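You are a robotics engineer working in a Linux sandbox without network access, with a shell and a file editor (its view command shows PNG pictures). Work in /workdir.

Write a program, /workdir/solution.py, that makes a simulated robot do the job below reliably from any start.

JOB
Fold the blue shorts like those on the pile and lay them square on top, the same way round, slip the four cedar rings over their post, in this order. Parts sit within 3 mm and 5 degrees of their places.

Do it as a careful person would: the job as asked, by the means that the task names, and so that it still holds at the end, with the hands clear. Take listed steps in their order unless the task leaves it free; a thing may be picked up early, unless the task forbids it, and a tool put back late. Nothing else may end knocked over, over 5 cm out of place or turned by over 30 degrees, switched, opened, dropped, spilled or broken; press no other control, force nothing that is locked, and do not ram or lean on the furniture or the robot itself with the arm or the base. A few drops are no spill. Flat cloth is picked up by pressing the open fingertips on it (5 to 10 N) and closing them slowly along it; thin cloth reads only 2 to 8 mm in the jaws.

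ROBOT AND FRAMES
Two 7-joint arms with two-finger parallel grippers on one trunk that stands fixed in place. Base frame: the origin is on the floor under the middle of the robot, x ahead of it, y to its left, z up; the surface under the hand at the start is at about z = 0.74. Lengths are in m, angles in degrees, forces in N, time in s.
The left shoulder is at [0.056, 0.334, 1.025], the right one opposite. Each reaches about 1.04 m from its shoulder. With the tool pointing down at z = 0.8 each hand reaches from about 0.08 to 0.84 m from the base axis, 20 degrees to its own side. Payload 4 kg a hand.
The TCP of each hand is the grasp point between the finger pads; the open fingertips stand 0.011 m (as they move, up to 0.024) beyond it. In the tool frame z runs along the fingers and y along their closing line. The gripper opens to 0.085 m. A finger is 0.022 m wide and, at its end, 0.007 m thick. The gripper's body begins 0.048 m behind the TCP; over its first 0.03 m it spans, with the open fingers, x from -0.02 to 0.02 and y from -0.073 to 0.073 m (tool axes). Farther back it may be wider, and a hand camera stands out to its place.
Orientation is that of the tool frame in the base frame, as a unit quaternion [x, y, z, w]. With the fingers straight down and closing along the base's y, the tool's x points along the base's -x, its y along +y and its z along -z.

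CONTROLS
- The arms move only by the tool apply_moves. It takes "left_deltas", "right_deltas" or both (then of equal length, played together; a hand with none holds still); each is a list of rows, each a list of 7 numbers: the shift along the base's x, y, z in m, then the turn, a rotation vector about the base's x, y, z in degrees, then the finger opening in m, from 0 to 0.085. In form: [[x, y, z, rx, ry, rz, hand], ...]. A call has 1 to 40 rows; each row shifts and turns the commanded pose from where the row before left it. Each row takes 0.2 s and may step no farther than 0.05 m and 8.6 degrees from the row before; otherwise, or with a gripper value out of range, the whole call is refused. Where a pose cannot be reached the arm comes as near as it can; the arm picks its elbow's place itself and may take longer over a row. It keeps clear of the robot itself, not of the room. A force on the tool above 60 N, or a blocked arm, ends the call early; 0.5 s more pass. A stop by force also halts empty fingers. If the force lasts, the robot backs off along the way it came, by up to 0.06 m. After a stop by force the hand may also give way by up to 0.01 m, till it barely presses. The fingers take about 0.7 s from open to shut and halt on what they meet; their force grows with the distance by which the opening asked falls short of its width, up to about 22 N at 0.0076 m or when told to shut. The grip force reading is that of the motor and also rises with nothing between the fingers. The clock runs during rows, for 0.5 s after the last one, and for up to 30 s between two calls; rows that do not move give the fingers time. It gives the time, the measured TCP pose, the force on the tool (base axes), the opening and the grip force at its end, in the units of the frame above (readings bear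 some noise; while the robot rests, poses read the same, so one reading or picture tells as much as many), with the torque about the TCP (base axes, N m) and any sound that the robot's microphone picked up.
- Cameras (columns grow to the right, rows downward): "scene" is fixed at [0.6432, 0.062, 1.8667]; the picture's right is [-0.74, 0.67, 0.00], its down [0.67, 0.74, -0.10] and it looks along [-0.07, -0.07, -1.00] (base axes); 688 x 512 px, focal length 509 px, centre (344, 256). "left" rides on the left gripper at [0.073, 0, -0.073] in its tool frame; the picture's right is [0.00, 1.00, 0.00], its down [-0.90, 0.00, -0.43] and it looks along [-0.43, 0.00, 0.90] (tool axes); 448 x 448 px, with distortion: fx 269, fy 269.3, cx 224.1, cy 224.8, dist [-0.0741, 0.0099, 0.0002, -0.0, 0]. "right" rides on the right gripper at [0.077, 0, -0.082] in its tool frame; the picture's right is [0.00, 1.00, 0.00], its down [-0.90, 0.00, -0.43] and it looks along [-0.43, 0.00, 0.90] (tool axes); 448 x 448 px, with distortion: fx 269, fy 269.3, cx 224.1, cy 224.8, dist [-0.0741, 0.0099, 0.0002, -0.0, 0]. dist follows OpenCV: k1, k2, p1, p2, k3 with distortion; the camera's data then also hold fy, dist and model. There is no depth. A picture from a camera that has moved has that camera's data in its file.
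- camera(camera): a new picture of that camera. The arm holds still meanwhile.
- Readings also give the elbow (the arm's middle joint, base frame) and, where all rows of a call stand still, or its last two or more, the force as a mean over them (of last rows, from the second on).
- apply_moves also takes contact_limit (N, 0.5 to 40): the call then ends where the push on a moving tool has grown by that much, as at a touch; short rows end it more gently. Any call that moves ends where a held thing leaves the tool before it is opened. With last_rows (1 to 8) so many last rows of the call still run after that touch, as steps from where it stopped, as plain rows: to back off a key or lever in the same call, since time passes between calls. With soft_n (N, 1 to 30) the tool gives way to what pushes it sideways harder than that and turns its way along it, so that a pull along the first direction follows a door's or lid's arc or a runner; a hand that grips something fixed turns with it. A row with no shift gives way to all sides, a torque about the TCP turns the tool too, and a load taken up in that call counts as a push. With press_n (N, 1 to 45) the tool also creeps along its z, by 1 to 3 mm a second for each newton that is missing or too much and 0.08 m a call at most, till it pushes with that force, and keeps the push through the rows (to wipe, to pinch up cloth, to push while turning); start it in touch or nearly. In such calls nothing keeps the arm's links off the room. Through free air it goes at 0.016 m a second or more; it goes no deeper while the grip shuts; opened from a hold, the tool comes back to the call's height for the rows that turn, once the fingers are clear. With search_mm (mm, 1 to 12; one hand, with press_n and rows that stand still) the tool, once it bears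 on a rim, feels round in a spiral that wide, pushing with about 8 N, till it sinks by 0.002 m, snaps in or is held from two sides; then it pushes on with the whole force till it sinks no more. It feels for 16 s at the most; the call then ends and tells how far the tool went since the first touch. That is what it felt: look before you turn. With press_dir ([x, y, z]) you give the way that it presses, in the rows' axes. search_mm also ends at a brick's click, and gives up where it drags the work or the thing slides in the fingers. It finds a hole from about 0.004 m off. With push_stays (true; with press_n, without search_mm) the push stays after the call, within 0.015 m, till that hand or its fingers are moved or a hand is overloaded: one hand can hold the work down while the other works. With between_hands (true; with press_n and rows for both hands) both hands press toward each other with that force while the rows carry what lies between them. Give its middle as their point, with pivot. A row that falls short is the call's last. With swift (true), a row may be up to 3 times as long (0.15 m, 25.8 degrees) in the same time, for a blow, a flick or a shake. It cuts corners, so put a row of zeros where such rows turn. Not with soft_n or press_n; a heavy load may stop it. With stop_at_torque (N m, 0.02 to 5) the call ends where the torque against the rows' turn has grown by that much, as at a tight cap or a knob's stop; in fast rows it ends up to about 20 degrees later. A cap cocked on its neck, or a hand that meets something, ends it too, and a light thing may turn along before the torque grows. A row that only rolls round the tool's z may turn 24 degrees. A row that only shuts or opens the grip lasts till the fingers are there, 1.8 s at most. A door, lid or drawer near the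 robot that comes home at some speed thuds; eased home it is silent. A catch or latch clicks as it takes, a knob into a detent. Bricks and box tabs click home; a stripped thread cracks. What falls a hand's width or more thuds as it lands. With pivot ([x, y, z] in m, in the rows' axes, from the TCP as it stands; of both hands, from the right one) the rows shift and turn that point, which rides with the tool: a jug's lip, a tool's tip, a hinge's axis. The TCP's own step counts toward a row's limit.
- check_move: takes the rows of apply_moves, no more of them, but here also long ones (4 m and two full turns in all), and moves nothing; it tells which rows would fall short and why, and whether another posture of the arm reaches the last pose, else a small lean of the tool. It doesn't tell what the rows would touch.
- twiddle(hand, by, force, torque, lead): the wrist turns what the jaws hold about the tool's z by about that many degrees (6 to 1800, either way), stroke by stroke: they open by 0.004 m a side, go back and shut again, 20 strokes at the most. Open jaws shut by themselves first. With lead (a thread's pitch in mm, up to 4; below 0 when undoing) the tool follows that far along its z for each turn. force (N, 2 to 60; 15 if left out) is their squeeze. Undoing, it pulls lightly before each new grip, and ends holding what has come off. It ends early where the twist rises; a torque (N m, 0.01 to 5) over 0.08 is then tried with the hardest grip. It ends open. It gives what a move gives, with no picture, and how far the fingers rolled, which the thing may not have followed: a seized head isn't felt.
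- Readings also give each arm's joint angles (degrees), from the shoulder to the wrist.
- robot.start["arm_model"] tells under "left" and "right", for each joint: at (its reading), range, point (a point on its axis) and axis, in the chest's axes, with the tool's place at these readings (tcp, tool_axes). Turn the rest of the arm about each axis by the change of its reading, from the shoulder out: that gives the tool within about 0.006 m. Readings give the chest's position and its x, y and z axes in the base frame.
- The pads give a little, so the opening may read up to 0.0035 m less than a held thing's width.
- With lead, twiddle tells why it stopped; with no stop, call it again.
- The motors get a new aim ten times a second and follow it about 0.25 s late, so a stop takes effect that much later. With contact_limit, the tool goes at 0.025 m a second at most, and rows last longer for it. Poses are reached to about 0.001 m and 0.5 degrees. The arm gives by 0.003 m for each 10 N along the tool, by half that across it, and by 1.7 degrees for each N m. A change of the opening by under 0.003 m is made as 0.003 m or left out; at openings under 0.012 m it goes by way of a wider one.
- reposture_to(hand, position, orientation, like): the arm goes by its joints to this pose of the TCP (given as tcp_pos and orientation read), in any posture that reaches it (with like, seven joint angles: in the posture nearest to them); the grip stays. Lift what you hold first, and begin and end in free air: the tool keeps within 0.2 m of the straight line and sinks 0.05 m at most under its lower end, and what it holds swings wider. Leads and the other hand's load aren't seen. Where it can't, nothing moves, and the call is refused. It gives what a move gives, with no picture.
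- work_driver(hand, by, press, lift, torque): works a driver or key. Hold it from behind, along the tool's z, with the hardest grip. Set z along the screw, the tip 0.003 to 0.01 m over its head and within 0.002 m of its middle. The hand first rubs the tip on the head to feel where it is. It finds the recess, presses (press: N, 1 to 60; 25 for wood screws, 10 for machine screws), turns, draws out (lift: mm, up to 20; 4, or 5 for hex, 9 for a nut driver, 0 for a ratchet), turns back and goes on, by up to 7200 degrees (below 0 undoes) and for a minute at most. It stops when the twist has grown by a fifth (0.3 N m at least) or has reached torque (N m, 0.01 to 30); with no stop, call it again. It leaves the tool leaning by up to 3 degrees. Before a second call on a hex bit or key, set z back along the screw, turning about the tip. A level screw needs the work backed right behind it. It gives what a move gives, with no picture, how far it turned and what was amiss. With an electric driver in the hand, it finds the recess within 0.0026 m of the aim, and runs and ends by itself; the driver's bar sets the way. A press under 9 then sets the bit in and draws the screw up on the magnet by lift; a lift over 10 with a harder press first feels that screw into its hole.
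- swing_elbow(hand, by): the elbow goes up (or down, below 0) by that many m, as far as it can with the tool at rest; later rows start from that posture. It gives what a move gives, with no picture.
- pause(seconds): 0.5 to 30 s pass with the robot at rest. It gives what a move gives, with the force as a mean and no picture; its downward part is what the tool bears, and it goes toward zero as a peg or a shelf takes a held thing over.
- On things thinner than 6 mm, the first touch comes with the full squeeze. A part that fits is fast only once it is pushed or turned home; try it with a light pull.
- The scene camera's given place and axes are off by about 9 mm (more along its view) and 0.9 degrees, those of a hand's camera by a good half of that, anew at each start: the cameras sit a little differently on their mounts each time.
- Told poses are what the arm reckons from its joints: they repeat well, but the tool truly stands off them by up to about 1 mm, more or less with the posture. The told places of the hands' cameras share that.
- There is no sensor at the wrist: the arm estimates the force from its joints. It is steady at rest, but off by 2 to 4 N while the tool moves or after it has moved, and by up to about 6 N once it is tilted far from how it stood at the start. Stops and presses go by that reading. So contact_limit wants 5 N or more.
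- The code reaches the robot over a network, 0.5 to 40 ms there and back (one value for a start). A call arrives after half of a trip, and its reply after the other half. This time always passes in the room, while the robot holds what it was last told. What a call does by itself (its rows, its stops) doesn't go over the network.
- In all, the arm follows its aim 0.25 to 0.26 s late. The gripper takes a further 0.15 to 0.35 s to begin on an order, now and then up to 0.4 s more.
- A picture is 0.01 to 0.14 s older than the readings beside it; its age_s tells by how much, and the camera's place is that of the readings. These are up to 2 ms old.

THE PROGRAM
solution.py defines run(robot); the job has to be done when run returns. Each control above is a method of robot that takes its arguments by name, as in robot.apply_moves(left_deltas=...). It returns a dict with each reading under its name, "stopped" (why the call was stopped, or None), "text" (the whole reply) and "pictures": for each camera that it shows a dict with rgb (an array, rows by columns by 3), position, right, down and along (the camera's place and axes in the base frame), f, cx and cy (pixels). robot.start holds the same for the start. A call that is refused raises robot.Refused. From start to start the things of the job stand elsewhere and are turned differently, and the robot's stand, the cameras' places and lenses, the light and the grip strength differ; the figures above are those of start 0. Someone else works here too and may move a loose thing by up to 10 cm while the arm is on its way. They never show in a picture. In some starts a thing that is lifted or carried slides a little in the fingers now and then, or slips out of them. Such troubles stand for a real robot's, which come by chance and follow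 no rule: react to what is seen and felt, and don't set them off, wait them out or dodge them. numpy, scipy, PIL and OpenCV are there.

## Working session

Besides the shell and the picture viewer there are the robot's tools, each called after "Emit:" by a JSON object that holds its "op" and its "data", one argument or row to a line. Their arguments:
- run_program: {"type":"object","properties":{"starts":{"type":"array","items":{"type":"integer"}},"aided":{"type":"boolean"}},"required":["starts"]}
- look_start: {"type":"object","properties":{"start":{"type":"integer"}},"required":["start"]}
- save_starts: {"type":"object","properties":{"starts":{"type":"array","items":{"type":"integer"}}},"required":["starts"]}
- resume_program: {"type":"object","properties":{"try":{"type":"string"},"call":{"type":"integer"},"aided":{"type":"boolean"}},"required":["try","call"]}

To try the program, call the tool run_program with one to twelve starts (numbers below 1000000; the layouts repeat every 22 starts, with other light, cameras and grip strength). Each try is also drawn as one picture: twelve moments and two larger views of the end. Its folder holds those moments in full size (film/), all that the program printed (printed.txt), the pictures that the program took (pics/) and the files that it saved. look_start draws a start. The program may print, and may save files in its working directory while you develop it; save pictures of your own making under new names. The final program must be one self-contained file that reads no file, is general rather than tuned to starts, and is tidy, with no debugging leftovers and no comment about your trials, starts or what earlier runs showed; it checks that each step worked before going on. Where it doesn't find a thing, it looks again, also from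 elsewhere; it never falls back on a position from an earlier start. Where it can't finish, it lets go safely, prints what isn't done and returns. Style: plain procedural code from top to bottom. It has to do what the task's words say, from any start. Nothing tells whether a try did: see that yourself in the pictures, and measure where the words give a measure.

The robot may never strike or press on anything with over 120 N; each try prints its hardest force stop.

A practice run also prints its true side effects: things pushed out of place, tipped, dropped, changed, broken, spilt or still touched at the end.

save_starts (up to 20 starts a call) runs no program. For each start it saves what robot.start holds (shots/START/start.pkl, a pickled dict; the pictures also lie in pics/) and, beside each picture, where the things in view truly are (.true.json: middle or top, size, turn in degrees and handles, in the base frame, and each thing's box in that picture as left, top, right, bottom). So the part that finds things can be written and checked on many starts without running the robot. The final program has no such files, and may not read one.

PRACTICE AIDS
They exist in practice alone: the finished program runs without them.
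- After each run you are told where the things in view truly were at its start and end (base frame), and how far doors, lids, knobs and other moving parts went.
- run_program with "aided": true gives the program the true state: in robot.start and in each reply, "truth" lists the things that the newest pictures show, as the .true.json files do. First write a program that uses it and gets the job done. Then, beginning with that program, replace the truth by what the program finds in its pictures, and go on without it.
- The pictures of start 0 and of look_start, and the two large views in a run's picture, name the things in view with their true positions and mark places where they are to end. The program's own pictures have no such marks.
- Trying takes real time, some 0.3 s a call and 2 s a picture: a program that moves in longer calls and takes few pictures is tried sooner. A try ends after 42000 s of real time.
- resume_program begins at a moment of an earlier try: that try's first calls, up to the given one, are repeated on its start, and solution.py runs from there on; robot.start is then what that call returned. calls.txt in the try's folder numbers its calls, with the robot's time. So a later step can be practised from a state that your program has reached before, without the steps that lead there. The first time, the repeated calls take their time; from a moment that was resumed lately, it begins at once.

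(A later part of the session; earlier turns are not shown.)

View /workdir/v/a.png

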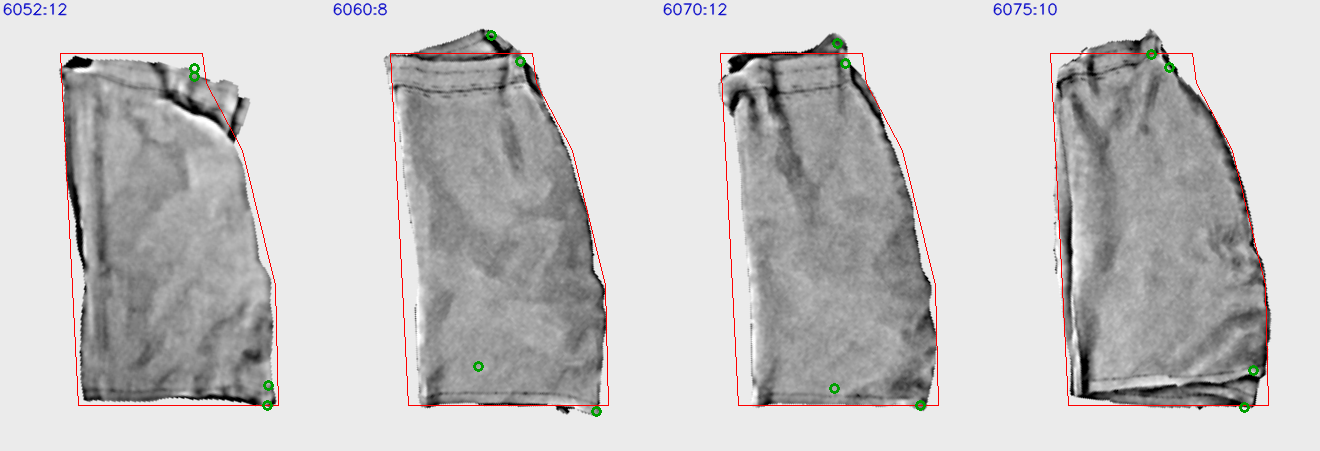

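```bash
cd /workdir; export OMP_NUM_THREADS=1; python nv.py 031; cat tb.py | head -30; python tb.py 031; cat src/m.py
```

```text
6053/13  F seen n/f/l/r [26  5 16 -1] bare [ 6 10  5  3] beyond 20 crease 0.015 band -21
6057/17  F seen n/f/l/r [22  2  1 -1] bare [3 3 3 4] beyond 19 crease 0.016 band -32
6059/10  T seen n/f/l/r [12  4  3  0] bare [8 8 8 4] beyond 6 crease 0.017 band -15
6061/9   T seen n/f/l/r [15  3  2  1] bare [7 7 6 4] beyond 10 crease 0.011 band -21
6069/9   F seen n/f/l/r [21  2  1 -3] bare [6 6 5 3] beyond 16 crease 0.014 band -26
6074/10  F seen n/f/l/r [ 6 19  1  1] bare [5 8 7 5] beyond 14 crease 0.014 band -11
import sys,re,glob,numpy as np
UP=np.array([0,0,1.])
for d in sorted(sum((glob.glob(f'runs/{a}*') for a in sys.argv[1:]),[])):
    try: L=open(d+'/log.txt').read().split('\n')
    except: continue
    for i,l in enumerate(L):
        if l.startswith('> stack'):
            o,a=[np.array(eval(x)) for x in re.findall(r'\[.*?\]',l)[:2]]
            V=[x for x in L[:i] if x.startswith('VIEW')][-2]; t=eval(V[V.index('{'):])
            if not t['own_corners']: continue
            C=np.array(t['own_corners']); loc=lambda p,o,a:np.round(1000*(p-o)@np.c_[a,-np.cross(UP,a)]).astype(int)
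            c=loc(C,o,a); z=np.round((C[:,2]-.74)*1000).astype(int)
            g=[re.findall(r'g(0\.\d+)',x) for x in L[i+1:i+8] if ' l:' in x and ' r:' in x]
            rest=L[i:i+60]; N=next((x for x in rest if x.startswith('NEAT')),'')
            T=next((x for x in rest if x.startswith('TRUTH')),''); P=next((x for x in rest if x.startswith('PILEPOSE')),'')
            e=''
            if T and P and '{' in T:
                tt=eval(T[T.index('{'):]); po,pa=[np.array(eval(x)) for x in re.findall(r'\[.*?\]',P)]; e=loc(np.array(tt['own_corners']),po,pa)[:,1].tolist()
            H=[x for x in L[:i] if x.startswith('> halve')][-1].split()[3]
            print(d[-4:],V.split()[1].rjust(2),N[5:6],H[0],'hem',c[:2,1].tolist(),c[:2,0].tolist(),z[:2].tolist(),'waist',c[2:,1].tolist(),z[2:].tolist(),'g',[[round(float(x)*1000,1) for x in y] for y in g[1:3]],'end',e)
6053 11 F r hem [273, 281] [-227, -204] [2, 19] waist [173, 155] [11, 3] g [[6.3, 8.4], [2.7, 8.1]] end [258, 268, 197, 177]
6057 13 F l hem [264, 272] [-207, -197] [6, 12] waist [205, 118] [12, 22] g [[6.5, 4.4], [85.2, 84.8]] end [259, 270, 236, 152]
6057 15 F l hem [268, 275] [-203, -194] [6, 12] waist [207, 119] [11, 23] g [[8.0, 5.3], [3.6, 4.4]] end [259, 270, 236, 152]
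6059  8 T l hem [270, 282] [-222, -212] [1, 9] waist [172, 179] [38, 13] g [[8.1, 17.1], [3.3, 8.1]] end [261, 273, 172, 186]
6061  7 T l hem [270, 276] [-225, -210] [1, 19] waist [191, 169] [2, 3] g [[3.5, 6.4], [3.3, 5.9]] end [273, 292, 216, 188]
6069  7 F l hem [279, 254] [-221, -193] [3, 31] waist [179, 165] [24, 1] g [[3.6, 10.0], [3.6, 7.2]] end [280, 263, 212, 212]
6074  8 F l hem [260, 272] [-218, -215] [5, 23] waist [170, 179] [31, 6] g [[3.5, 24.0], [3.5, 6.8]] end [251, 282, 204, 216]
"""Fold the shorts like those on the pile, lay them on top, then slip the cedar rings over their post."""
import time
from itertools import zip_longest

import cv2
import numpy as np
from scipy.ndimage import gaussian_filter1d, maximum_filter1d
from scipy.optimize import least_squares, minimize
from scipy.sparse.csgraph import dijkstra
from scipy.spatial import KDTree
from scipy.spatial.transform import Rotation

UP = np.array([0.0, 0.0, 1.0])
HANDS = ("left", "right")
SIDE = {"left": 1, "right": -1}
UPPER_ARM, FOREARM, WRIST = 0.4208, 0.3143, 0.3095
OPEN, HOVER = 0.085, 0.16
TABLE, TABLE_LENGTH, TABLE_DEPTH = 0.74, 1.6, 0.72
RING_RADIUS, RING_THICKNESS, POST_RADIUS, POST_HEIGHT = 0.021, 0.015, 0.042, 0.085
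RESTING = TABLE + RING_THICKNESS / 2
WAIST, BAND, LENGTH, FOLDED_LENGTH, FOLDED_WIDTH, PILE_HEIGHT = 0.36, 0.04, 0.465, 0.26, 0.294, 0.032
# Outlines as (ahead, to the right), from the left end of the cross fold: the shorts folded lengthwise, and the pile.
HALVED = np.array([(0.25, 0), (-0.22, 0.024), (-0.22, 0.29), (-0.06, 0.287), (0.12, 0.243), (0.21, 0.195), (0.25, 0.19)])
PILE = np.array([(0, 0), (0.26, 0), (0.258, 0.184), (0.221, 0.186), (0.19, 0.204), (0.191, 0.278),
                 (0.178, 0.28), (0.178, 0.294), (0.04, 0.282), (0, 0.272)])
PILE_MIDDLE, PILE_GYRATION = (0.127, 0.145), 0.09
# Stretches of the pile's sides that a finger can push on, each running clockwise.
PILE_SIDES = np.array([((-0.01, 0.26), (-0.01, 0.03)), ((0.025, -0.012), (0.23, -0.012)),
                       ((0.272, 0.03), (0.272, 0.16)), ((0.16, 0.301), (0.025, 0.301))])
CELL = 0.002
now = {}


# ---------------------------------------------------------------- geometry

def unit(v):
    return v / np.maximum(np.linalg.norm(v, axis=-1, keepdims=True), 1e-9)


def way(degrees):
    angle = np.radians(degrees)
    return np.stack([np.cos(angle), np.sin(angle), 0 * angle], -1)


def heading(v):
    return np.degrees(np.arctan2(v[..., 1], v[..., 0]))


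def wrap(degrees):
    return (degrees + 180) % 360 - 180


def at(p, z=0.0):
    return p * [1, 1, 0] + z * UP


def leftward(v):
    return np.cross(UP, v)


def dot(a, b):
    return (a * b).sum(-1)


def span(a, b):
    return np.linalg.norm(at(a - b), axis=-1)


def over(value, limit):
    return np.maximum(value - limit, 0)


def frame(z, x):
    z = unit(z)
    x = unit(x - z * (x @ z))
    return Rotation.from_matrix(np.stack([x, np.cross(z, x), z], 1))


def turn(axis, degrees):
    return Rotation.from_rotvec(unit(np.asarray(axis, float)) * np.radians(degrees))


def depth_in(points, origin, ahead, lengthwise, leftwise):
    """How deep points lie in a level rectangle, given by its ranges ahead of and to the left of an origin."""
    a, b = dot(points - origin, ahead), dot(points - origin, leftward(ahead))
    return over(np.min([a - lengthwise[0], lengthwise[1] - a, b - leftwise[0], leftwise[1] - b], 0), 0)


# ---------------------------------------------------------------- arms

def shoulder(hand):
    return now["shoulder"][hand]


def other(hand):
    return "right" if hand == "left" else "left"


def nearest(*points):
    return min(HANDS, key=lambda hand: max(span(p, shoulder(hand)) for p in points))


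def position(hand):
    return np.array(now["reading"][hand + "_tcp_pos"])


def orientation(hand):
    return Rotation.from_quat(now["reading"][hand + "_orientation"])


def gap(hand):
    return now["reading"][hand + "_finger_gap"]


def elbow_for(wrist):
    """The raised elbow for a wrist, both measured from the shoulder."""
    reach = np.clip(np.linalg.norm(wrist, axis=-1, keepdims=True), 0.2, UPPER_ARM + FOREARM - 0.001)
    along = unit(wrist)
    base = (UPPER_ARM ** 2 - FOREARM ** 2 + reach ** 2) / (2 * reach)
    return base * along + np.sqrt(UPPER_ARM ** 2 - base ** 2) * unit(UP - along * along[..., 2:])


def slack(hand, p, rotation):
    """How far (m) a pose of the tool is inside the arm's limits."""
    z = rotation.apply(UP)
    wrist = p - WRIST * z - shoulder(hand)
    reach = np.linalg.norm(wrist)
    bend = np.degrees(np.arccos(np.clip(unit(wrist - elbow_for(wrist)) @ z, -1, 1)))
    return min(UPPER_ARM + FOREARM - 0.012 - reach, reach - 0.27, (110 - bend) / 300)


def posture(hand, p, rotation):
    """Joint angles for a pose, with the elbow up."""
    wrist = p - WRIST * rotation.apply(UP) - shoulder(hand)
    upper, fore = unit(elbow_for(wrist)), unit(wrist - elbow_for(wrist))
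    bend = np.degrees(np.arccos(upper @ fore))
    upper_frame = frame(upper, fore)
    hand_frame = (upper_frame * turn([0, 1, 0], bend)).inv() * rotation * turn(UP, 180)
    angles = []
    for joint in (upper_frame, hand_frame):
        a, b, c = joint.as_euler("ZYZ", degrees=True)
        angles.append((wrap(a + 180), -b, wrap(c + 180)) if abs(c if joint is upper_frame else a) > 90 else (a, b, c))
    (a, b, c), (d, e, f) = angles
    return [float(q) for q in (-SIDE[hand] * a, b, SIDE[hand] * c, bend, SIDE[hand] * d, e, SIDE[hand] * f)]


def lean_needed(hand, p, rotation, axis, most=110):
    """The least turn of the tool about an axis with which the arm reaches p."""
    options = []
    for lean in sorted(range(-50, most + 1, 2), key=abs):
        options.append((slack(hand, p, turn(axis, lean) * rotation), lean))
        if options[-1][0] > 0:
            break
    return max(options)[1]


def reaching(hand, p, rotation):
    """The rotation, tipped away from the shoulder or toward it as far as the reach needs."""
    axis = np.cross(rotation.apply(UP), p - shoulder(hand))
    return turn(axis, lean_needed(hand, p, rotation, axis)) * rotation


def upright(yaw):
    """Fingers straight down, with the camera on the side of this heading."""
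    return frame(-UP, way(yaw))


def level(hand, p, closing, least=0):
    """Fingers that close level along a direction, the camera outward, leaning as far as the reach needs."""
    toward = leftward(closing) * (1 if leftward(closing) @ (p - shoulder(hand)) >= 0 else -1)
    axis, rotation = -leftward(toward), upright(heading(toward))
    return turn(axis, max(least, lean_needed(hand, p, rotation, axis, 64))) * rotation


def lean_of(rotation):
    return np.degrees(np.arccos(np.clip(-rotation.apply(UP)[2], -1, 1)))


def yaw_of(rotation):
    return heading((turn(np.cross(rotation.apply(UP), -UP), lean_of(rotation)) * rotation).apply([1, 0, 0]))


def outward(hand, p):
    return heading(p - shoulder(hand))


def tip_length(opening):
    """How far the fingertips stand beyond the TCP."""
    return 0.024 - 0.93 * (0.057 - np.sqrt(0.057 ** 2 - (opening / 2 - 0.005) ** 2))


def tip_offset(rotation, opening):
    """From the TCP to the lowest point of the fingertips, midway between them."""
    x, _, z = rotation.as_matrix().T
    return z * tip_length(opening) - x * 0.010 * np.clip(4 * x[2], -1, 1)


def hand_corners(opening):
    """Corners of the fingertips, the knuckles and the camera, in the tool's frame."""
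    parts = [(0.011, opening / 2 + 0.007, tip_length(opening)), (0.02, 0.063 + 0.12 * opening, -0.048)]
    corners = [(sx * x, sy * y, z) for x, y, z in parts for sx in (1, -1) for sy in (1, -1)]
    return np.array(corners + [(0.11, 0.03, -0.065), (0.11, -0.03, -0.065)])


def hangs_below(rotation, opening):
    """How far the lowest part of the hand lies under the TCP."""
    return -rotation.apply(hand_corners(opening))[:, 2].min()


def move(ways, step=0.048, **options):
    """Play waypoints (position, rotation, opening, least rows) for one or both hands. None keeps a value."""
    last = {h: (position(h), orientation(h), now["opening"][h]) for h in ways}
    rows = {h: [] for h in ways}
    for points in zip_longest(*ways.values(), fillvalue=(None,)):
        count, steps = 1, {}
        for h, point in zip(ways, points):
            point = (*point, None, None, None)
            goal = [old if new is None else new for old, new in zip(last[h], point)]
            shift, roll = goal[0] - last[h][0], (goal[1] * last[h][1].inv()).as_rotvec(degrees=True)
            count = max(count, np.linalg.norm(shift) / step, np.linalg.norm(roll) / 8.4, point[3] or 1)
            steps[h], last[h] = (shift, roll, last[h][2], goal[2]), goal
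        count = int(np.ceil(count))
        for h, (shift, roll, first, final) in steps.items():
            for opening in np.linspace(first, final, count + 1)[1:]:
                rows[h].append([float(v) for v in (*shift / count, *roll / count, opening)])
    for first in range(0, len(rows[h]), 40):
        part = {h: rows[h][first:first + 40] for h in ways}
        now["reading"] = now["robot"].apply_moves(**{h + "_deltas": part[h] for h in ways}, **options)
        now["opening"].update({h: part[h][-1][6] for h in ways})
        if now["reading"]["stopped"]:
            return False
    return all(np.linalg.norm(position(h) - last[h][0]) < 0.025 for h in ways)


def go(hand, p=None, rotation=None, opening=None, rows=None, **options):
    return move({hand: [(p, rotation, opening, rows)]}, **options)


def rise(hand):
    """Take an empty hand straight up to where it can travel, and open it."""
    p = at(position(hand), max(position(hand)[2], TABLE + HOVER))
    if p[2] > position(hand)[2] + 0.025 or now["opening"][hand] < OPEN:
        go(hand, p, reaching(hand, p, orientation(hand)), OPEN)


def travel(hand, p, rotation):
    """Bring an empty hand through free air to a pose, in the usual posture."""
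    robot = now["robot"]
    rise(hand)
    try:
        now["reading"] = robot.reposture_to(hand=hand, position=[float(v) for v in p],
                                            orientation=[float(v) for v in rotation.as_quat()],
                                            like=posture(hand, p, rotation))
    except robot.Refused:
        go(hand, p, rotation)
    return np.linalg.norm(position(hand) - p) < 0.01


def rest(hand):
    p = shoulder(hand) + 0.40 * way(35 * SIDE[hand])
    if np.linalg.norm(position(hand) - p) > 0.01:
        travel(hand, p, upright(35 * SIDE[hand]))


def begin(robot):
    start = robot.start
    now.update(began=time.monotonic(), robot=robot, reading=start)
    now.update(opening={}, shoulder={}, mount={c: np.zeros(6) for c in start["pictures"]})
    for hand in HANDS:
        now["shoulder"][hand] = np.add(start["chest position"], start["arm_model"][hand]["point"][1])
        now["opening"][hand] = OPEN
```

View /workdir/v/a.png

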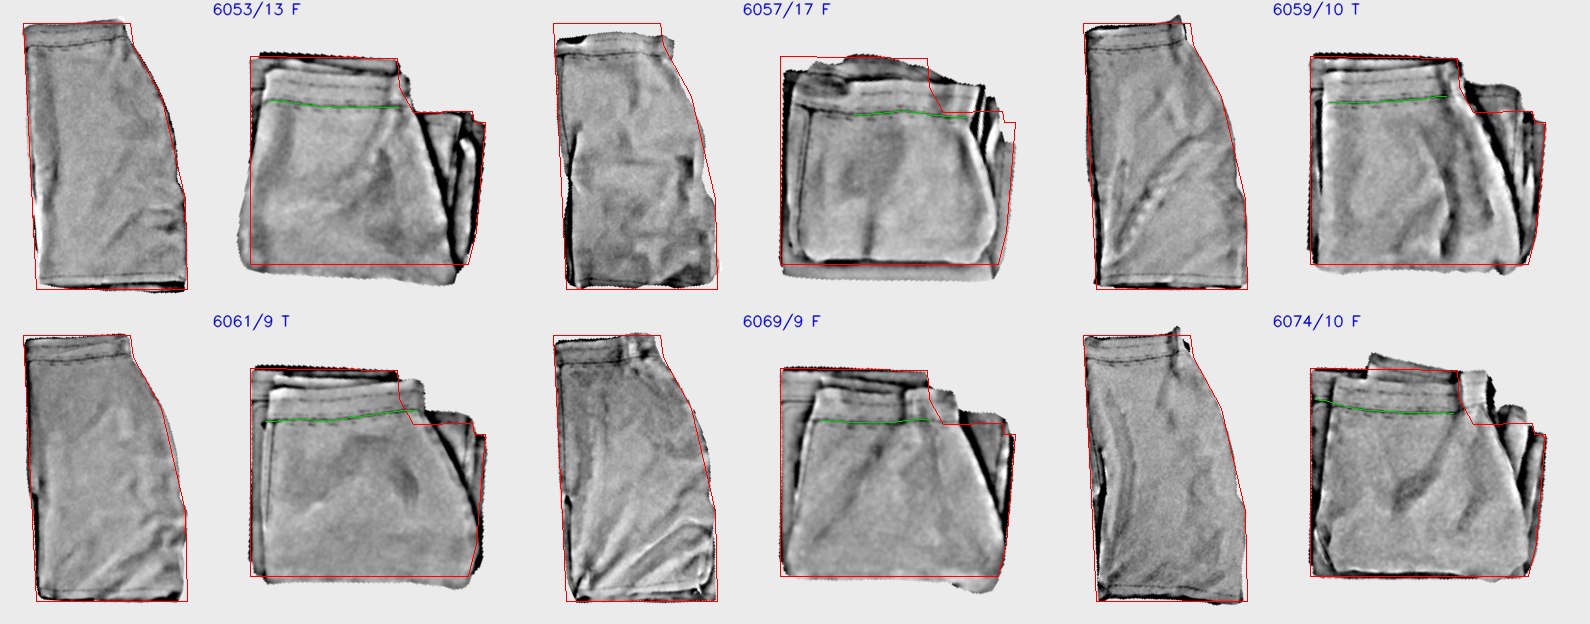

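```bash
cd /workdir; cat src/p.py src/c.py
```

```text
# ---------------------------------------------------------------- pictures

def photo(hand):
    now["looked"] = hand
    return dict(now["robot"].camera(camera=hand)["pictures"][hand], camera=hand, gap=gap(hand))


def glance(hand, target, height, roll=0, above=15):
    """A picture of a point from as nearly overhead as the arm can, with the point so far above the picture's middle."""
    toward = way(outward(hand, target))
    for slant in np.radians(np.arange(0, 66, 3)):
        eye = target + height * (UP - np.tan(slant) * toward)
        rotation = turn(target - eye, -roll) * frame(target - eye, toward) * turn([0, 1, 0], 25.6 - above)
        p = eye - rotation.apply([0.075, 0, -0.078])
        if slack(hand, p, rotation) > 0.005:
            break
    rise(hand)
    rest(other(hand))
    travel(hand, p, rotation)
    rest(other(hand))
    return photo(hand)


def mounted(picture, mount=None):
    """The camera's true place and axes (rows: right, down, along), given its mounting error."""
    mount = now["mount"][picture["camera"]] if mount is None else mount
    axes = np.array([picture["right"], picture["down"], picture["along"]])
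    return picture["position"] + mount[:3] @ axes, Rotation.from_rotvec(mount[3:]).as_matrix() @ axes


def colours(picture, points, fingers=True):
    """The picture's colours at a grid of points in the room, and where it shows them."""
    eye, axes = mounted(picture)
    ray = (points - eye) @ axes.T
    seen = ray[..., 2] > 0.55 * np.linalg.norm(ray, axis=-1)
    x, y = (np.where(seen, ray[..., k] / np.maximum(ray[..., 2], 1e-6), 0) for k in (0, 1))
    k1, k2, p1, p2, k3 = picture.get("dist", np.zeros(5))
    r = x * x + y * y
    gain = 1 + k1 * r + k2 * r ** 2 + k3 * r ** 3
    column = picture["cx"] + picture["f"] * (x * gain + 2 * p1 * x * y + p2 * (r + 2 * x * x))
    row = picture["cy"] + picture.get("fy", picture["f"]) * (y * gain + p1 * (r + 2 * y * y) + 2 * p2 * x * y)
    height, width = picture["rgb"].shape[:2]
    seen &= (column > 2) & (column < width - 2) & (row > 2) & (row < height - 2)
    if fingers and picture["camera"] in HANDS:
        between = abs(column - picture["cx"]) < 52
        seen &= row < (np.where(between, 355, 245) if picture["gap"] > 0.08 else 215)
    rgb = cv2.remap(np.asarray(picture["rgb"], np.float32), (column - 0.5).astype(np.float32),
                    (row - 0.5).astype(np.float32), cv2.INTER_CUBIC)
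    return np.maximum(rgb, 0), seen


def grid(centre, half, cell):
    """A level square of points; rows run along x and columns along y."""
    steps = np.arange(-half, half, cell)
    return centre + np.stack(np.broadcast_arrays(steps[:, None], steps[None, :], 0.0), -1)


def tint(rgb, weights):
    return rgb @ np.float32(weights) / (rgb.sum(-1) + 20)


def blue(rgb):
    return tint(cv2.GaussianBlur(rgb, (0, 0), 0.7), [-1, 0, 1]) > 0.075


def disk(radius, cell):
    size = 2 * int(round(radius / cell)) + 1
    return cv2.getStructuringElement(cv2.MORPH_ELLIPSE, (size, size))


def opened(mask, radius, cell):
    return cv2.morphologyEx(mask.astype(np.uint8), cv2.MORPH_OPEN, disk(radius, cell)) > 0


def closed(mask, radius, cell):
    return cv2.morphologyEx(mask.astype(np.uint8), cv2.MORPH_CLOSE, disk(radius, cell)) > 0


def blobs(mask, least):
    """The connected parts of a mask with at least so many cells, the largest first."""
    count, labels, stats, _ = cv2.connectedComponentsWithStats(mask.astype(np.uint8))
    return [labels == k for k in sorted(range(1, count), key=lambda k: -stats[k, 4]) if stats[k, 4] >= least]


# ---------------------------------------------------------------- seeing rings and post

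def round_edge(picture, rough, radius, fingers=True):
    """Fit the outline of a level wooden disk, as thick as a ring, near a rough centre. None if it does not fit.

    Seen at a slant, the post's foot shows a plain edge only at its sides.
    """
    eye, _ = mounted(picture)
    rays = way(np.arange(0, 360, 4))
    centre, grown = np.array(rough, float), 0.0
    for width in (0.009, 0.004):
        slant = at(centre - eye) / (eye[2] - centre[2]) * RING_THICKNESS / 2
        offsets = np.linspace(-width, width, 41)
        reach = radius + grown + abs(rays @ slant)
        rgb, seen = colours(picture, centre + (reach[:, None] + offsets)[..., None] * rays[:, None], fingers)
        warm = cv2.GaussianBlur(rgb @ np.float32([2, -1, -1]), (9, 1), 0)
        drop = warm[:, :-4] - warm[:, 4:]
        plain = (abs(rays @ unit(slant) - 0.3) < 0.55) | (radius == RING_RADIUS or span(slant, 0) < 0.002)
        good = plain & seen.all(1) & (drop.max(1) > 0.3 * np.median(drop.max(1)))
        if good.sum() < 0.6 * plain.sum():
            return None
        found, design = offsets[2:-2][drop.argmax(1)][good], np.c_[rays[good, :2], np.ones(good.sum())]
        fit = least_squares(lambda v: design @ v - found, np.zeros(3), loss="cauchy", f_scale=0.0005)
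        centre += at(fit.x)
        grown += fit.x[2]
    return centre if np.median(abs(fit.fun)) < 0.0012 and abs(grown) < 0.2 * radius else None


def wooden_things(picture, centre, half):
    """The loose rings and the posts that a picture shows around a point, at its height."""
    points = grid(centre, half, CELL)
    rgb, seen = colours(picture, points)
    seen &= off_table(points, -0.01) == 0
    if not seen.any():
        return {"ring": [], "post": []}
    rgb = cv2.GaussianBlur(rgb, (0, 0), 1)
    warm, red = tint(rgb, [1, 0, -1]), tint(rgb, [1, -2, 1])
    wood = seen & (warm > np.percentile(warm[seen], 70) + 0.07) & (warm > 0.08)
    posts = [round_edge(picture, points[blob].mean(0), POST_RADIUS)
             for blob in blobs(opened(closed(wood, 0.006, CELL), 0.03, CELL), 1)]
    rings = [round_edge(picture, points[blob].mean(0), RING_RADIUS)
             for blob in blobs(opened(closed(wood & (red > 0.08), 0.012, CELL), 0.012, CELL), 1)]
    posts = [p for p in posts if p is not None]
    return {"ring": [r for r in rings if r is not None and all(span(r, p) > 0.058 for p in posts)], "post": posts}


def groups(points, within):
    """Indices of the points that lie together, the largest group first."""
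    found = []
    for k, p in enumerate(points):
        near = [g for g in found if span(p, np.mean([points[j] for j in g], 0)) < within]
        near[0].append(k) if near else found.append([k])
    return sorted(found, key=len, reverse=True)


def calibrate(hand, target):
    """Look at a ring in several ways, and find the mounting error with which all sightings fall on one spot."""
    sightings = []
    for height, roll, above in ((0.42, -40, -10), (0.26, -75, 10), (0.26, 0, 30), (0.26, 0, -12), (0.26, 75, 10), (0.42, 40, 25)):
        picture = glance(hand, target, height, roll, above)
        eye, axes = mounted(picture)
        for found in wooden_things(picture, target, 0.3).values():
            sightings += [(picture, axes @ (p - eye)) for p in found]

    def spots(mount):
        rays = [(eye, ray @ axes) for picture, ray in sightings for eye, axes in [mounted(picture, mount)]]
        return np.array([eye + ray * (RESTING - eye[2]) / ray[2] for eye, ray in rays])

    def misses(mount):
        points = spots(mount)[:, :2]
        apart = [(points[g] - np.average(points[g], 0, weights[g] ** 2)) * weights[g, None] for g in same]
        return np.concatenate([np.concatenate(apart).ravel(), mount / [0.005, 0.005, 0.015, 0.008, 0.008, 0.008]])

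    weights = np.array([1 / (0.0002 + 0.002 * ray @ ray) for _, ray in sightings])
    same = [g for g in groups(spots(now["mount"][hand]), 0.035) if len(g) > 1]
    if not same or len(same[0]) < 4:
        return False
    rough = least_squares(misses, np.zeros(6), loss="soft_l1", x_scale=0.005).x
    now["mount"][hand] = least_squares(misses, rough, loss="cauchy", f_scale=2, x_scale=0.005).x
    return True


# ---------------------------------------------------------------- seeing the cloth

def sample(view, name, points):
    cells = np.atleast_2d((points[..., :2] - view["points"][0, 0, :2]) / CELL).astype(np.float32)
    return cv2.remap(view[name].astype(np.float32), cells[..., 1], cells[..., 0], cv2.INTER_LINEAR,
                     borderMode=cv2.BORDER_REPLICATE).reshape(points.shape[:-1])


def evenly(points, step):
    """Evenly spaced points round a closed line."""
    points = np.vstack([points, points[:1]])
    run = np.r_[0, np.cumsum(np.linalg.norm(np.diff(points, axis=0), axis=1))]
    return np.stack([np.interp(np.arange(0, run[-1], step), run, column) for column in points.T], 1)


def read_cloth(points, rgb, part):
    """What later steps want to know of a piece of cloth; its edge runs anticlockwise."""
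    contour = max(cv2.findContours(part.astype(np.uint8), cv2.RETR_EXTERNAL, cv2.CHAIN_APPROX_NONE)[0], key=len)
    mask = cv2.fillPoly(np.zeros(part.shape, np.uint8), [contour], 1)
    edge = gaussian_filter1d(points[contour[:, 0, 1], contour[:, 0, 0]], 1, axis=0, mode="wrap")
    edge = edge if np.cross(edge, np.roll(edge, -1, 0))[:, 2].sum() > 0 else edge[::-1]
    distance = cv2.distanceTransform(1 - mask, cv2.DIST_L2, 5) - cv2.distanceTransform(mask, cv2.DIST_L2, 5)
    return dict(points=points, rgb=rgb, mask=mask, edge=evenly(edge, CELL), middle=points[mask > 0].mean(0),
                area=mask.sum() * CELL ** 2, distance=cv2.GaussianBlur(distance, (0, 0), 1) * CELL,
                shade=np.log(cv2.GaussianBlur(rgb.sum(-1), (0, 0), 0.5) + 20))


def look(centre, height=0.55, thickness=0.005, pile=False):
    """The cloth near a point, pieced together from as many pictures as it needs. The pile is left out unless asked for."""
    points = grid(at(centre, TABLE + thickness), 0.6, CELL)
    rgb, known, cloth = np.zeros(points.shape, np.float32), np.zeros(points.shape[:2], bool), np.zeros(points.shape[:2], bool)
    target = centre
    for attempt in range(5):
        picture = glance(nearest(target), at(target, TABLE), height)
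        colour, seen = colours(picture, points)
        fresh = seen & ~known
        found = blue(colour) & blue(colours(picture, at(points, TABLE + 0.002))[0]) & (off_table(points, -0.03) == 0)
        if not pile:
            eye, _ = mounted(picture)
            behind = points + (eye - points) * (PILE_HEIGHT - thickness) / (eye[2] - TABLE - thickness)
            found &= (on_pile(points, 0.012) == 0) & (on_pile(behind, 0.012) == 0)
        overlap = seen & found & cloth
        colour *= np.median(rgb[overlap] / (colour[overlap] + 1), axis=0) if overlap.sum() > 200 else 1
        rgb[fresh], cloth[fresh], known = colour[fresh], found[fresh], known | seen
        parts = blobs(opened(cloth, 0.04 if pile else 0.004, CELL), 0.008 / CELL ** 2)
        if not parts:
            return None
        part = parts[0]
        if pile:
            core = min(parts, key=lambda part: span(points[part], centre).min())
            part = opened(cloth, 0.004, CELL) & (cv2.dilate(core.astype(np.uint8), disk(0.02, CELL)) > 0)
        unseen = blobs((cv2.dilate(part.astype(np.uint8), disk(0.006, CELL)) > 0) & ~known, 20)
        if not unseen:
            break
        target = points[unseen[0]].mean(0)
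    return read_cloth(points, rgb, part)


def placed(shape, origin, ahead):
    shape = np.asarray(shape)
    return origin + shape[..., :1] * ahead - shape[..., 1:] * leftward(ahead)


def fit_shape(view, shape, headings, middle=None):
    """Where an outline fits the cloth best: origin, direction, its distances from the cloth's edge, and the edge's from it."""
    rim = evenly(shape, 0.004)

    def misfit(pose):
        return np.hypot(sample(view, "distance", placed(rim, at(pose), way(pose[2]))), 0.003).sum()

    fits = []
    for angle in headings:
        pose = at((view["middle"] if middle is None else middle) - placed(rim, 0, way(angle)).mean(0), angle)
        simplex = pose + np.vstack([np.zeros(3), np.diag([0.015, 0.015, 8])])
        fits.append(minimize(misfit, pose, method="Nelder-Mead", options=dict(initial_simplex=simplex, xatol=0.02, fatol=1e-4)))
    pose = min(fits, key=lambda fit: fit.fun).x
    origin, ahead = at(pose, TABLE), way(pose[2])
    apart = span(view["edge"][::3, None], placed(rim, origin, ahead))
    return origin, ahead, apart.min(0), apart.min(1)


def bends(edge, reach):
    """How sharply the edge turns at each point: above zero at corners, below in notches."""
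    n = int(reach / CELL)
    before, after = edge - np.roll(edge, n, 0), np.roll(edge, -n, 0) - edge
    return np.degrees(np.arctan2(np.cross(before, after)[:, 2], dot(before, after)))


def inwards(edge):
    return unit(leftward(np.roll(edge, -12, 0) - np.roll(edge, 12, 0)))


def leave(view, start, direction):
    """Where a line from a point on the cloth leaves it."""
    line = start + np.arange(0, 0.6, 0.001)[:, None] * direction
    return line[np.argmax(sample(view, "distance", line) > 0)]


def stitching(view, points, across, width=0.005, depth=0.05):
    """How much each point looks like part of a thin dark line, with cloth equally bright on both sides."""
    middle = sample(view, "shade", points)
    a, b = (sample(view, "shade", points + side * width * across) for side in (1, -1))
    return np.clip((np.minimum(a, b) - middle - 0.1 * abs(a - b)) / depth, -0.3, 1) * (np.maximum(a, b) - middle < 0.38)


def best_path(gain):
    """The rows and columns of the smooth path down a table of gains that has the greatest sum, and that sum."""
    total, came = np.zeros(gain.shape), np.zeros(gain.shape, int)
    for k in range(1, len(gain)):
        options = [0 * total[k], np.roll(total[k - 1], 1) - 0.4, total[k - 1], np.roll(total[k - 1], -1) - 0.4]
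        came[k], total[k] = np.argmax(options, 0), np.max(options, 0) + gain[k]
    path = [np.unravel_index(total.argmax(), total.shape)]
    while came[path[-1]]:
        path.append((path[-1][0] - 1, (path[-1][1] + came[path[-1]] - 2) % gain.shape[1]))
    return tuple(np.transpose(path[::-1])), total.max()


def find_band(view):
    """Points along the waistband's seam, with the band on their left: a faint line runs 24 mm out, and an edge 40 mm out."""
    best, steps = (4, None), np.arange(-0.38, 0.38, CELL)
    for along in way(np.arange(0, 360, 15)):
        points = view["middle"] + steps[:, None, None] * along + steps[:, None] * leftward(along)
        inside, shade = sample(view, "distance", points) < -0.001, sample(view, "shade", points)
        seam, faint = (cv2.blur(stitching(view, points, leftward(along), *size) * inside, (1, 5)) for size in ((0.01, 0.08), (0.006, 0.03)))
        step = np.clip(abs(np.roll(shade, 2, 1) - np.roll(shade, -2, 1)) / 0.12 - 0.7, 0, 1)
        faint, edge, broken = (np.roll(cv2.dilate(cv2.blur(sign, (1, 5)), np.ones((1, wide))), -out, 1)
                               for sign, wide, out in ((faint, 3, 12), (step, 5, 20), (step, 5, 9)))
        gain = seam * (0.3 + 0.35 * edge + 0.35 * faint) + 0.15 * (edge + faint) - 0.4 * broken - 0.38
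        path, total = best_path((gain - ~(inside & np.roll(inside, -14, 1)))[::2])
        best = max(best, (total, points[::2][path]), key=lambda found: found[0])
    return None if best[1] is None else gaussian_filter1d(best[1], 2, axis=0, mode="nearest")


def find_middle_seam(view, band, along):
    """Where the middle seam meets the band (an index) and its direction, or None."""
    starts, options = np.stack([band, band + CELL * along], 1).reshape(-1, 1, 3), []
    for angle in np.arange(-111, -68, 1.5):
        down = way(heading(along) + angle).repeat(2, 0)[:, None]
        lines = starts + np.arange(0.012, 0.14, CELL)[:, None] * down
        beside = np.ptp([sample(view, "shade", lines + offset * leftward(down)) for offset in (-0.013, -0.007, 0.007, 0.013)], axis=0)
        scores = (stitching(view, lines, leftward(down), 0.006, 0.04) * np.clip(2.3 - beside / 0.08, 0, 1)).mean(1)
        options.append((scores.max(), scores.argmax() // 2, down[scores.argmax(), 0]))
    score, k, down = max(options, key=lambda option: option[0])
    return (k, down) if score > 0.38 else None


def find_corners(view):
    """The corners of the outline: point, way inward, and how likely (up to 1) it is a flat, sewn corner, not a fold or a twist."""
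    edge = view["edge"]
    sharp = gaussian_filter1d(bends(edge, 0.025), 2, mode="wrap")
    peaks = (sharp > 35) & (sharp >= np.max([np.roll(sharp, k) for k in range(-15, 16)], 0)) & (on_pile(edge, 0.03) == 0)
    smooth = gaussian_filter1d(edge, 3, axis=0, mode="wrap")
    inward = unit(leftward(np.roll(smooth, -5, 0) - np.roll(smooth, 5, 0)))[:, None]
    line = stitching(view, smooth[:, None] + np.arange(0.013, 0.029, 0.001)[:, None] * inward, inward)
    hem = gaussian_filter1d(line, 8, axis=0, mode="wrap").max(1)
    sewn = np.clip((np.maximum(np.roll(hem, 18), np.roll(hem, -18)) - 0.1) / 0.2, 0, 1) * (sharp > 50)
    sewn -= np.clip((bends(edge, 0.08) - 128) / 15, 0, 1.5)
    return [(edge[k], inwards(edge)[k], sewn[k]) for k in (np.flatnonzero(peaks) if peaks.sum() > 2 else range(0, len(edge), 60))]


def find_waist(view, corners):
    """The visible waistband, its middle seam, and those of its ends that lie at the outline. Or None.

    Each end is a point to pinch and the direction to close along; sides tells how the side seams run from them.
    The band is whole if neither end is folded away. If one is tucked under, tucked has its pinch inside of the flap.
    """
    band = find_band(view)
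    if band is None or len(band) < 22:
        return None
    along = unit(gaussian_filter1d(np.gradient(band, axis=0), 8, axis=0))
    run, seam, ends, sides = np.r_[0, np.cumsum(span(band[1:], band[:-1]))], find_middle_seam(view, band, along), [], []
    if seam and max(run[seam[0]], run[-1] - run[seam[0]]) > WAIST / 2 + 0.012:
        seam = None
    for k, inner, sense in ((0, 8, -1), (-1, -9, 1)):
        direction, out = sense * along[inner], leftward(along[inner])
        room = WAIST / 2 - abs(run[k] - run[seam[0]]) if seam else WAIST - run[-1]
        options = []
        for point, inward, _ in corners:
            beyond, aside = (point - band[k]) @ direction, (point - band[k]) @ out - 0.04
            in_line = abs(aside) < 0.04 + 0.35 * over(beyond, 0) and inward @ direction < 0.3
            joined = sample(view, "distance", np.linspace(band[inner] + 0.02 * out, point + 0.028 * inward, 20)).max() < 0
            if -0.035 < beyond < min(room + 0.045, 0.15 if seam else 0.11) and in_line and joined:
                options.append((min(beyond, room) - 1.5 * abs(aside), point + 0.028 * inward, inward))
        beyond = (leave(view, band[inner] + 0.024 * out, direction) - band[k]) @ direction
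        if beyond < 0.05:
            options.append((beyond + 0.01, band[k] + (beyond - 0.023) * direction + 0.021 * out, direction))
        if run[-1] > 0.27:
            options.append((-1, band[k] + min((WAIST - run[-1]) / 2 - 0.015, 0.025) * direction + 0.021 * out, direction))
        if options:
            ends.append(max(options, key=lambda option: option[0])[1:])
            if not seam or span(ends[-1][0], band[seam[0]]) > 0.13:
                sides.append((ends[-1][0], unit(0.25 * direction - out)))
    middle = band[seam[0]] if seam else np.mean([point for point, _ in ends] or band, 0)
    whole = len(ends) == 2 and all(0.122 < span(point, middle) < 0.2 for point, _ in ends)
    tucked = seam and len(ends) == 2 and not whole and span(ends[0][0], ends[1][0]) > 0.21 and [
        (point + 0.022 * unit(middle - point) * (span(point, middle) < 0.122), closing) for point, closing in ends]
    return dict(band=band, ends=ends, sides=sides, whole=whole, tucked=tucked, seam=seam and (middle, seam[1]))


def roughness(view, a, b):
    """How much the cloth is creased or missing along a straight line."""
    line = np.linspace(a, b, int(span(a, b) / CELL))[8:-8]
    shade, outside = gaussian_filter1d(sample(view, "shade", line), 1.5), sample(view, "distance", line) > -0.004
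    return np.minimum(over(abs(np.diff(shade)), 0.012), 0.04)[~outside[1:]].sum() + 0.012 * outside.sum()


def find_legs(view, middle, down):
    """The inner corners of both hems, left and right of the middle seam, if the legs lie flat. Or None."""
    edge = view["edge"]
    along, across = (edge - middle) @ down, (edge - middle) @ leftward(down)
    crotch = np.argmin(along + 2 * abs(across) + (along < 0.2))
    if along[crotch] > LENGTH - 0.03 or abs(across[crotch]) > 0.07:
        return None
    found = []
    for side in (1, -1):
        run = (crotch + side * np.arange(130)) % len(edge)
        corner = run[np.argmax(along[run] - side * across[run])]
        hem = unit(edge[(corner + side * np.array([25, 50])) % len(edge)] - edge[corner])
        if not LENGTH - 0.06 < along[corner] < LENGTH + 0.03 or (hem @ leftward(down) * side).max() < 0.8:
            return None
        found.append(edge[corner])
    apart = found[0] - found[1]
    return found if apart @ leftward(down) < 0.14 and abs(apart @ down) < 0.035 else None
```

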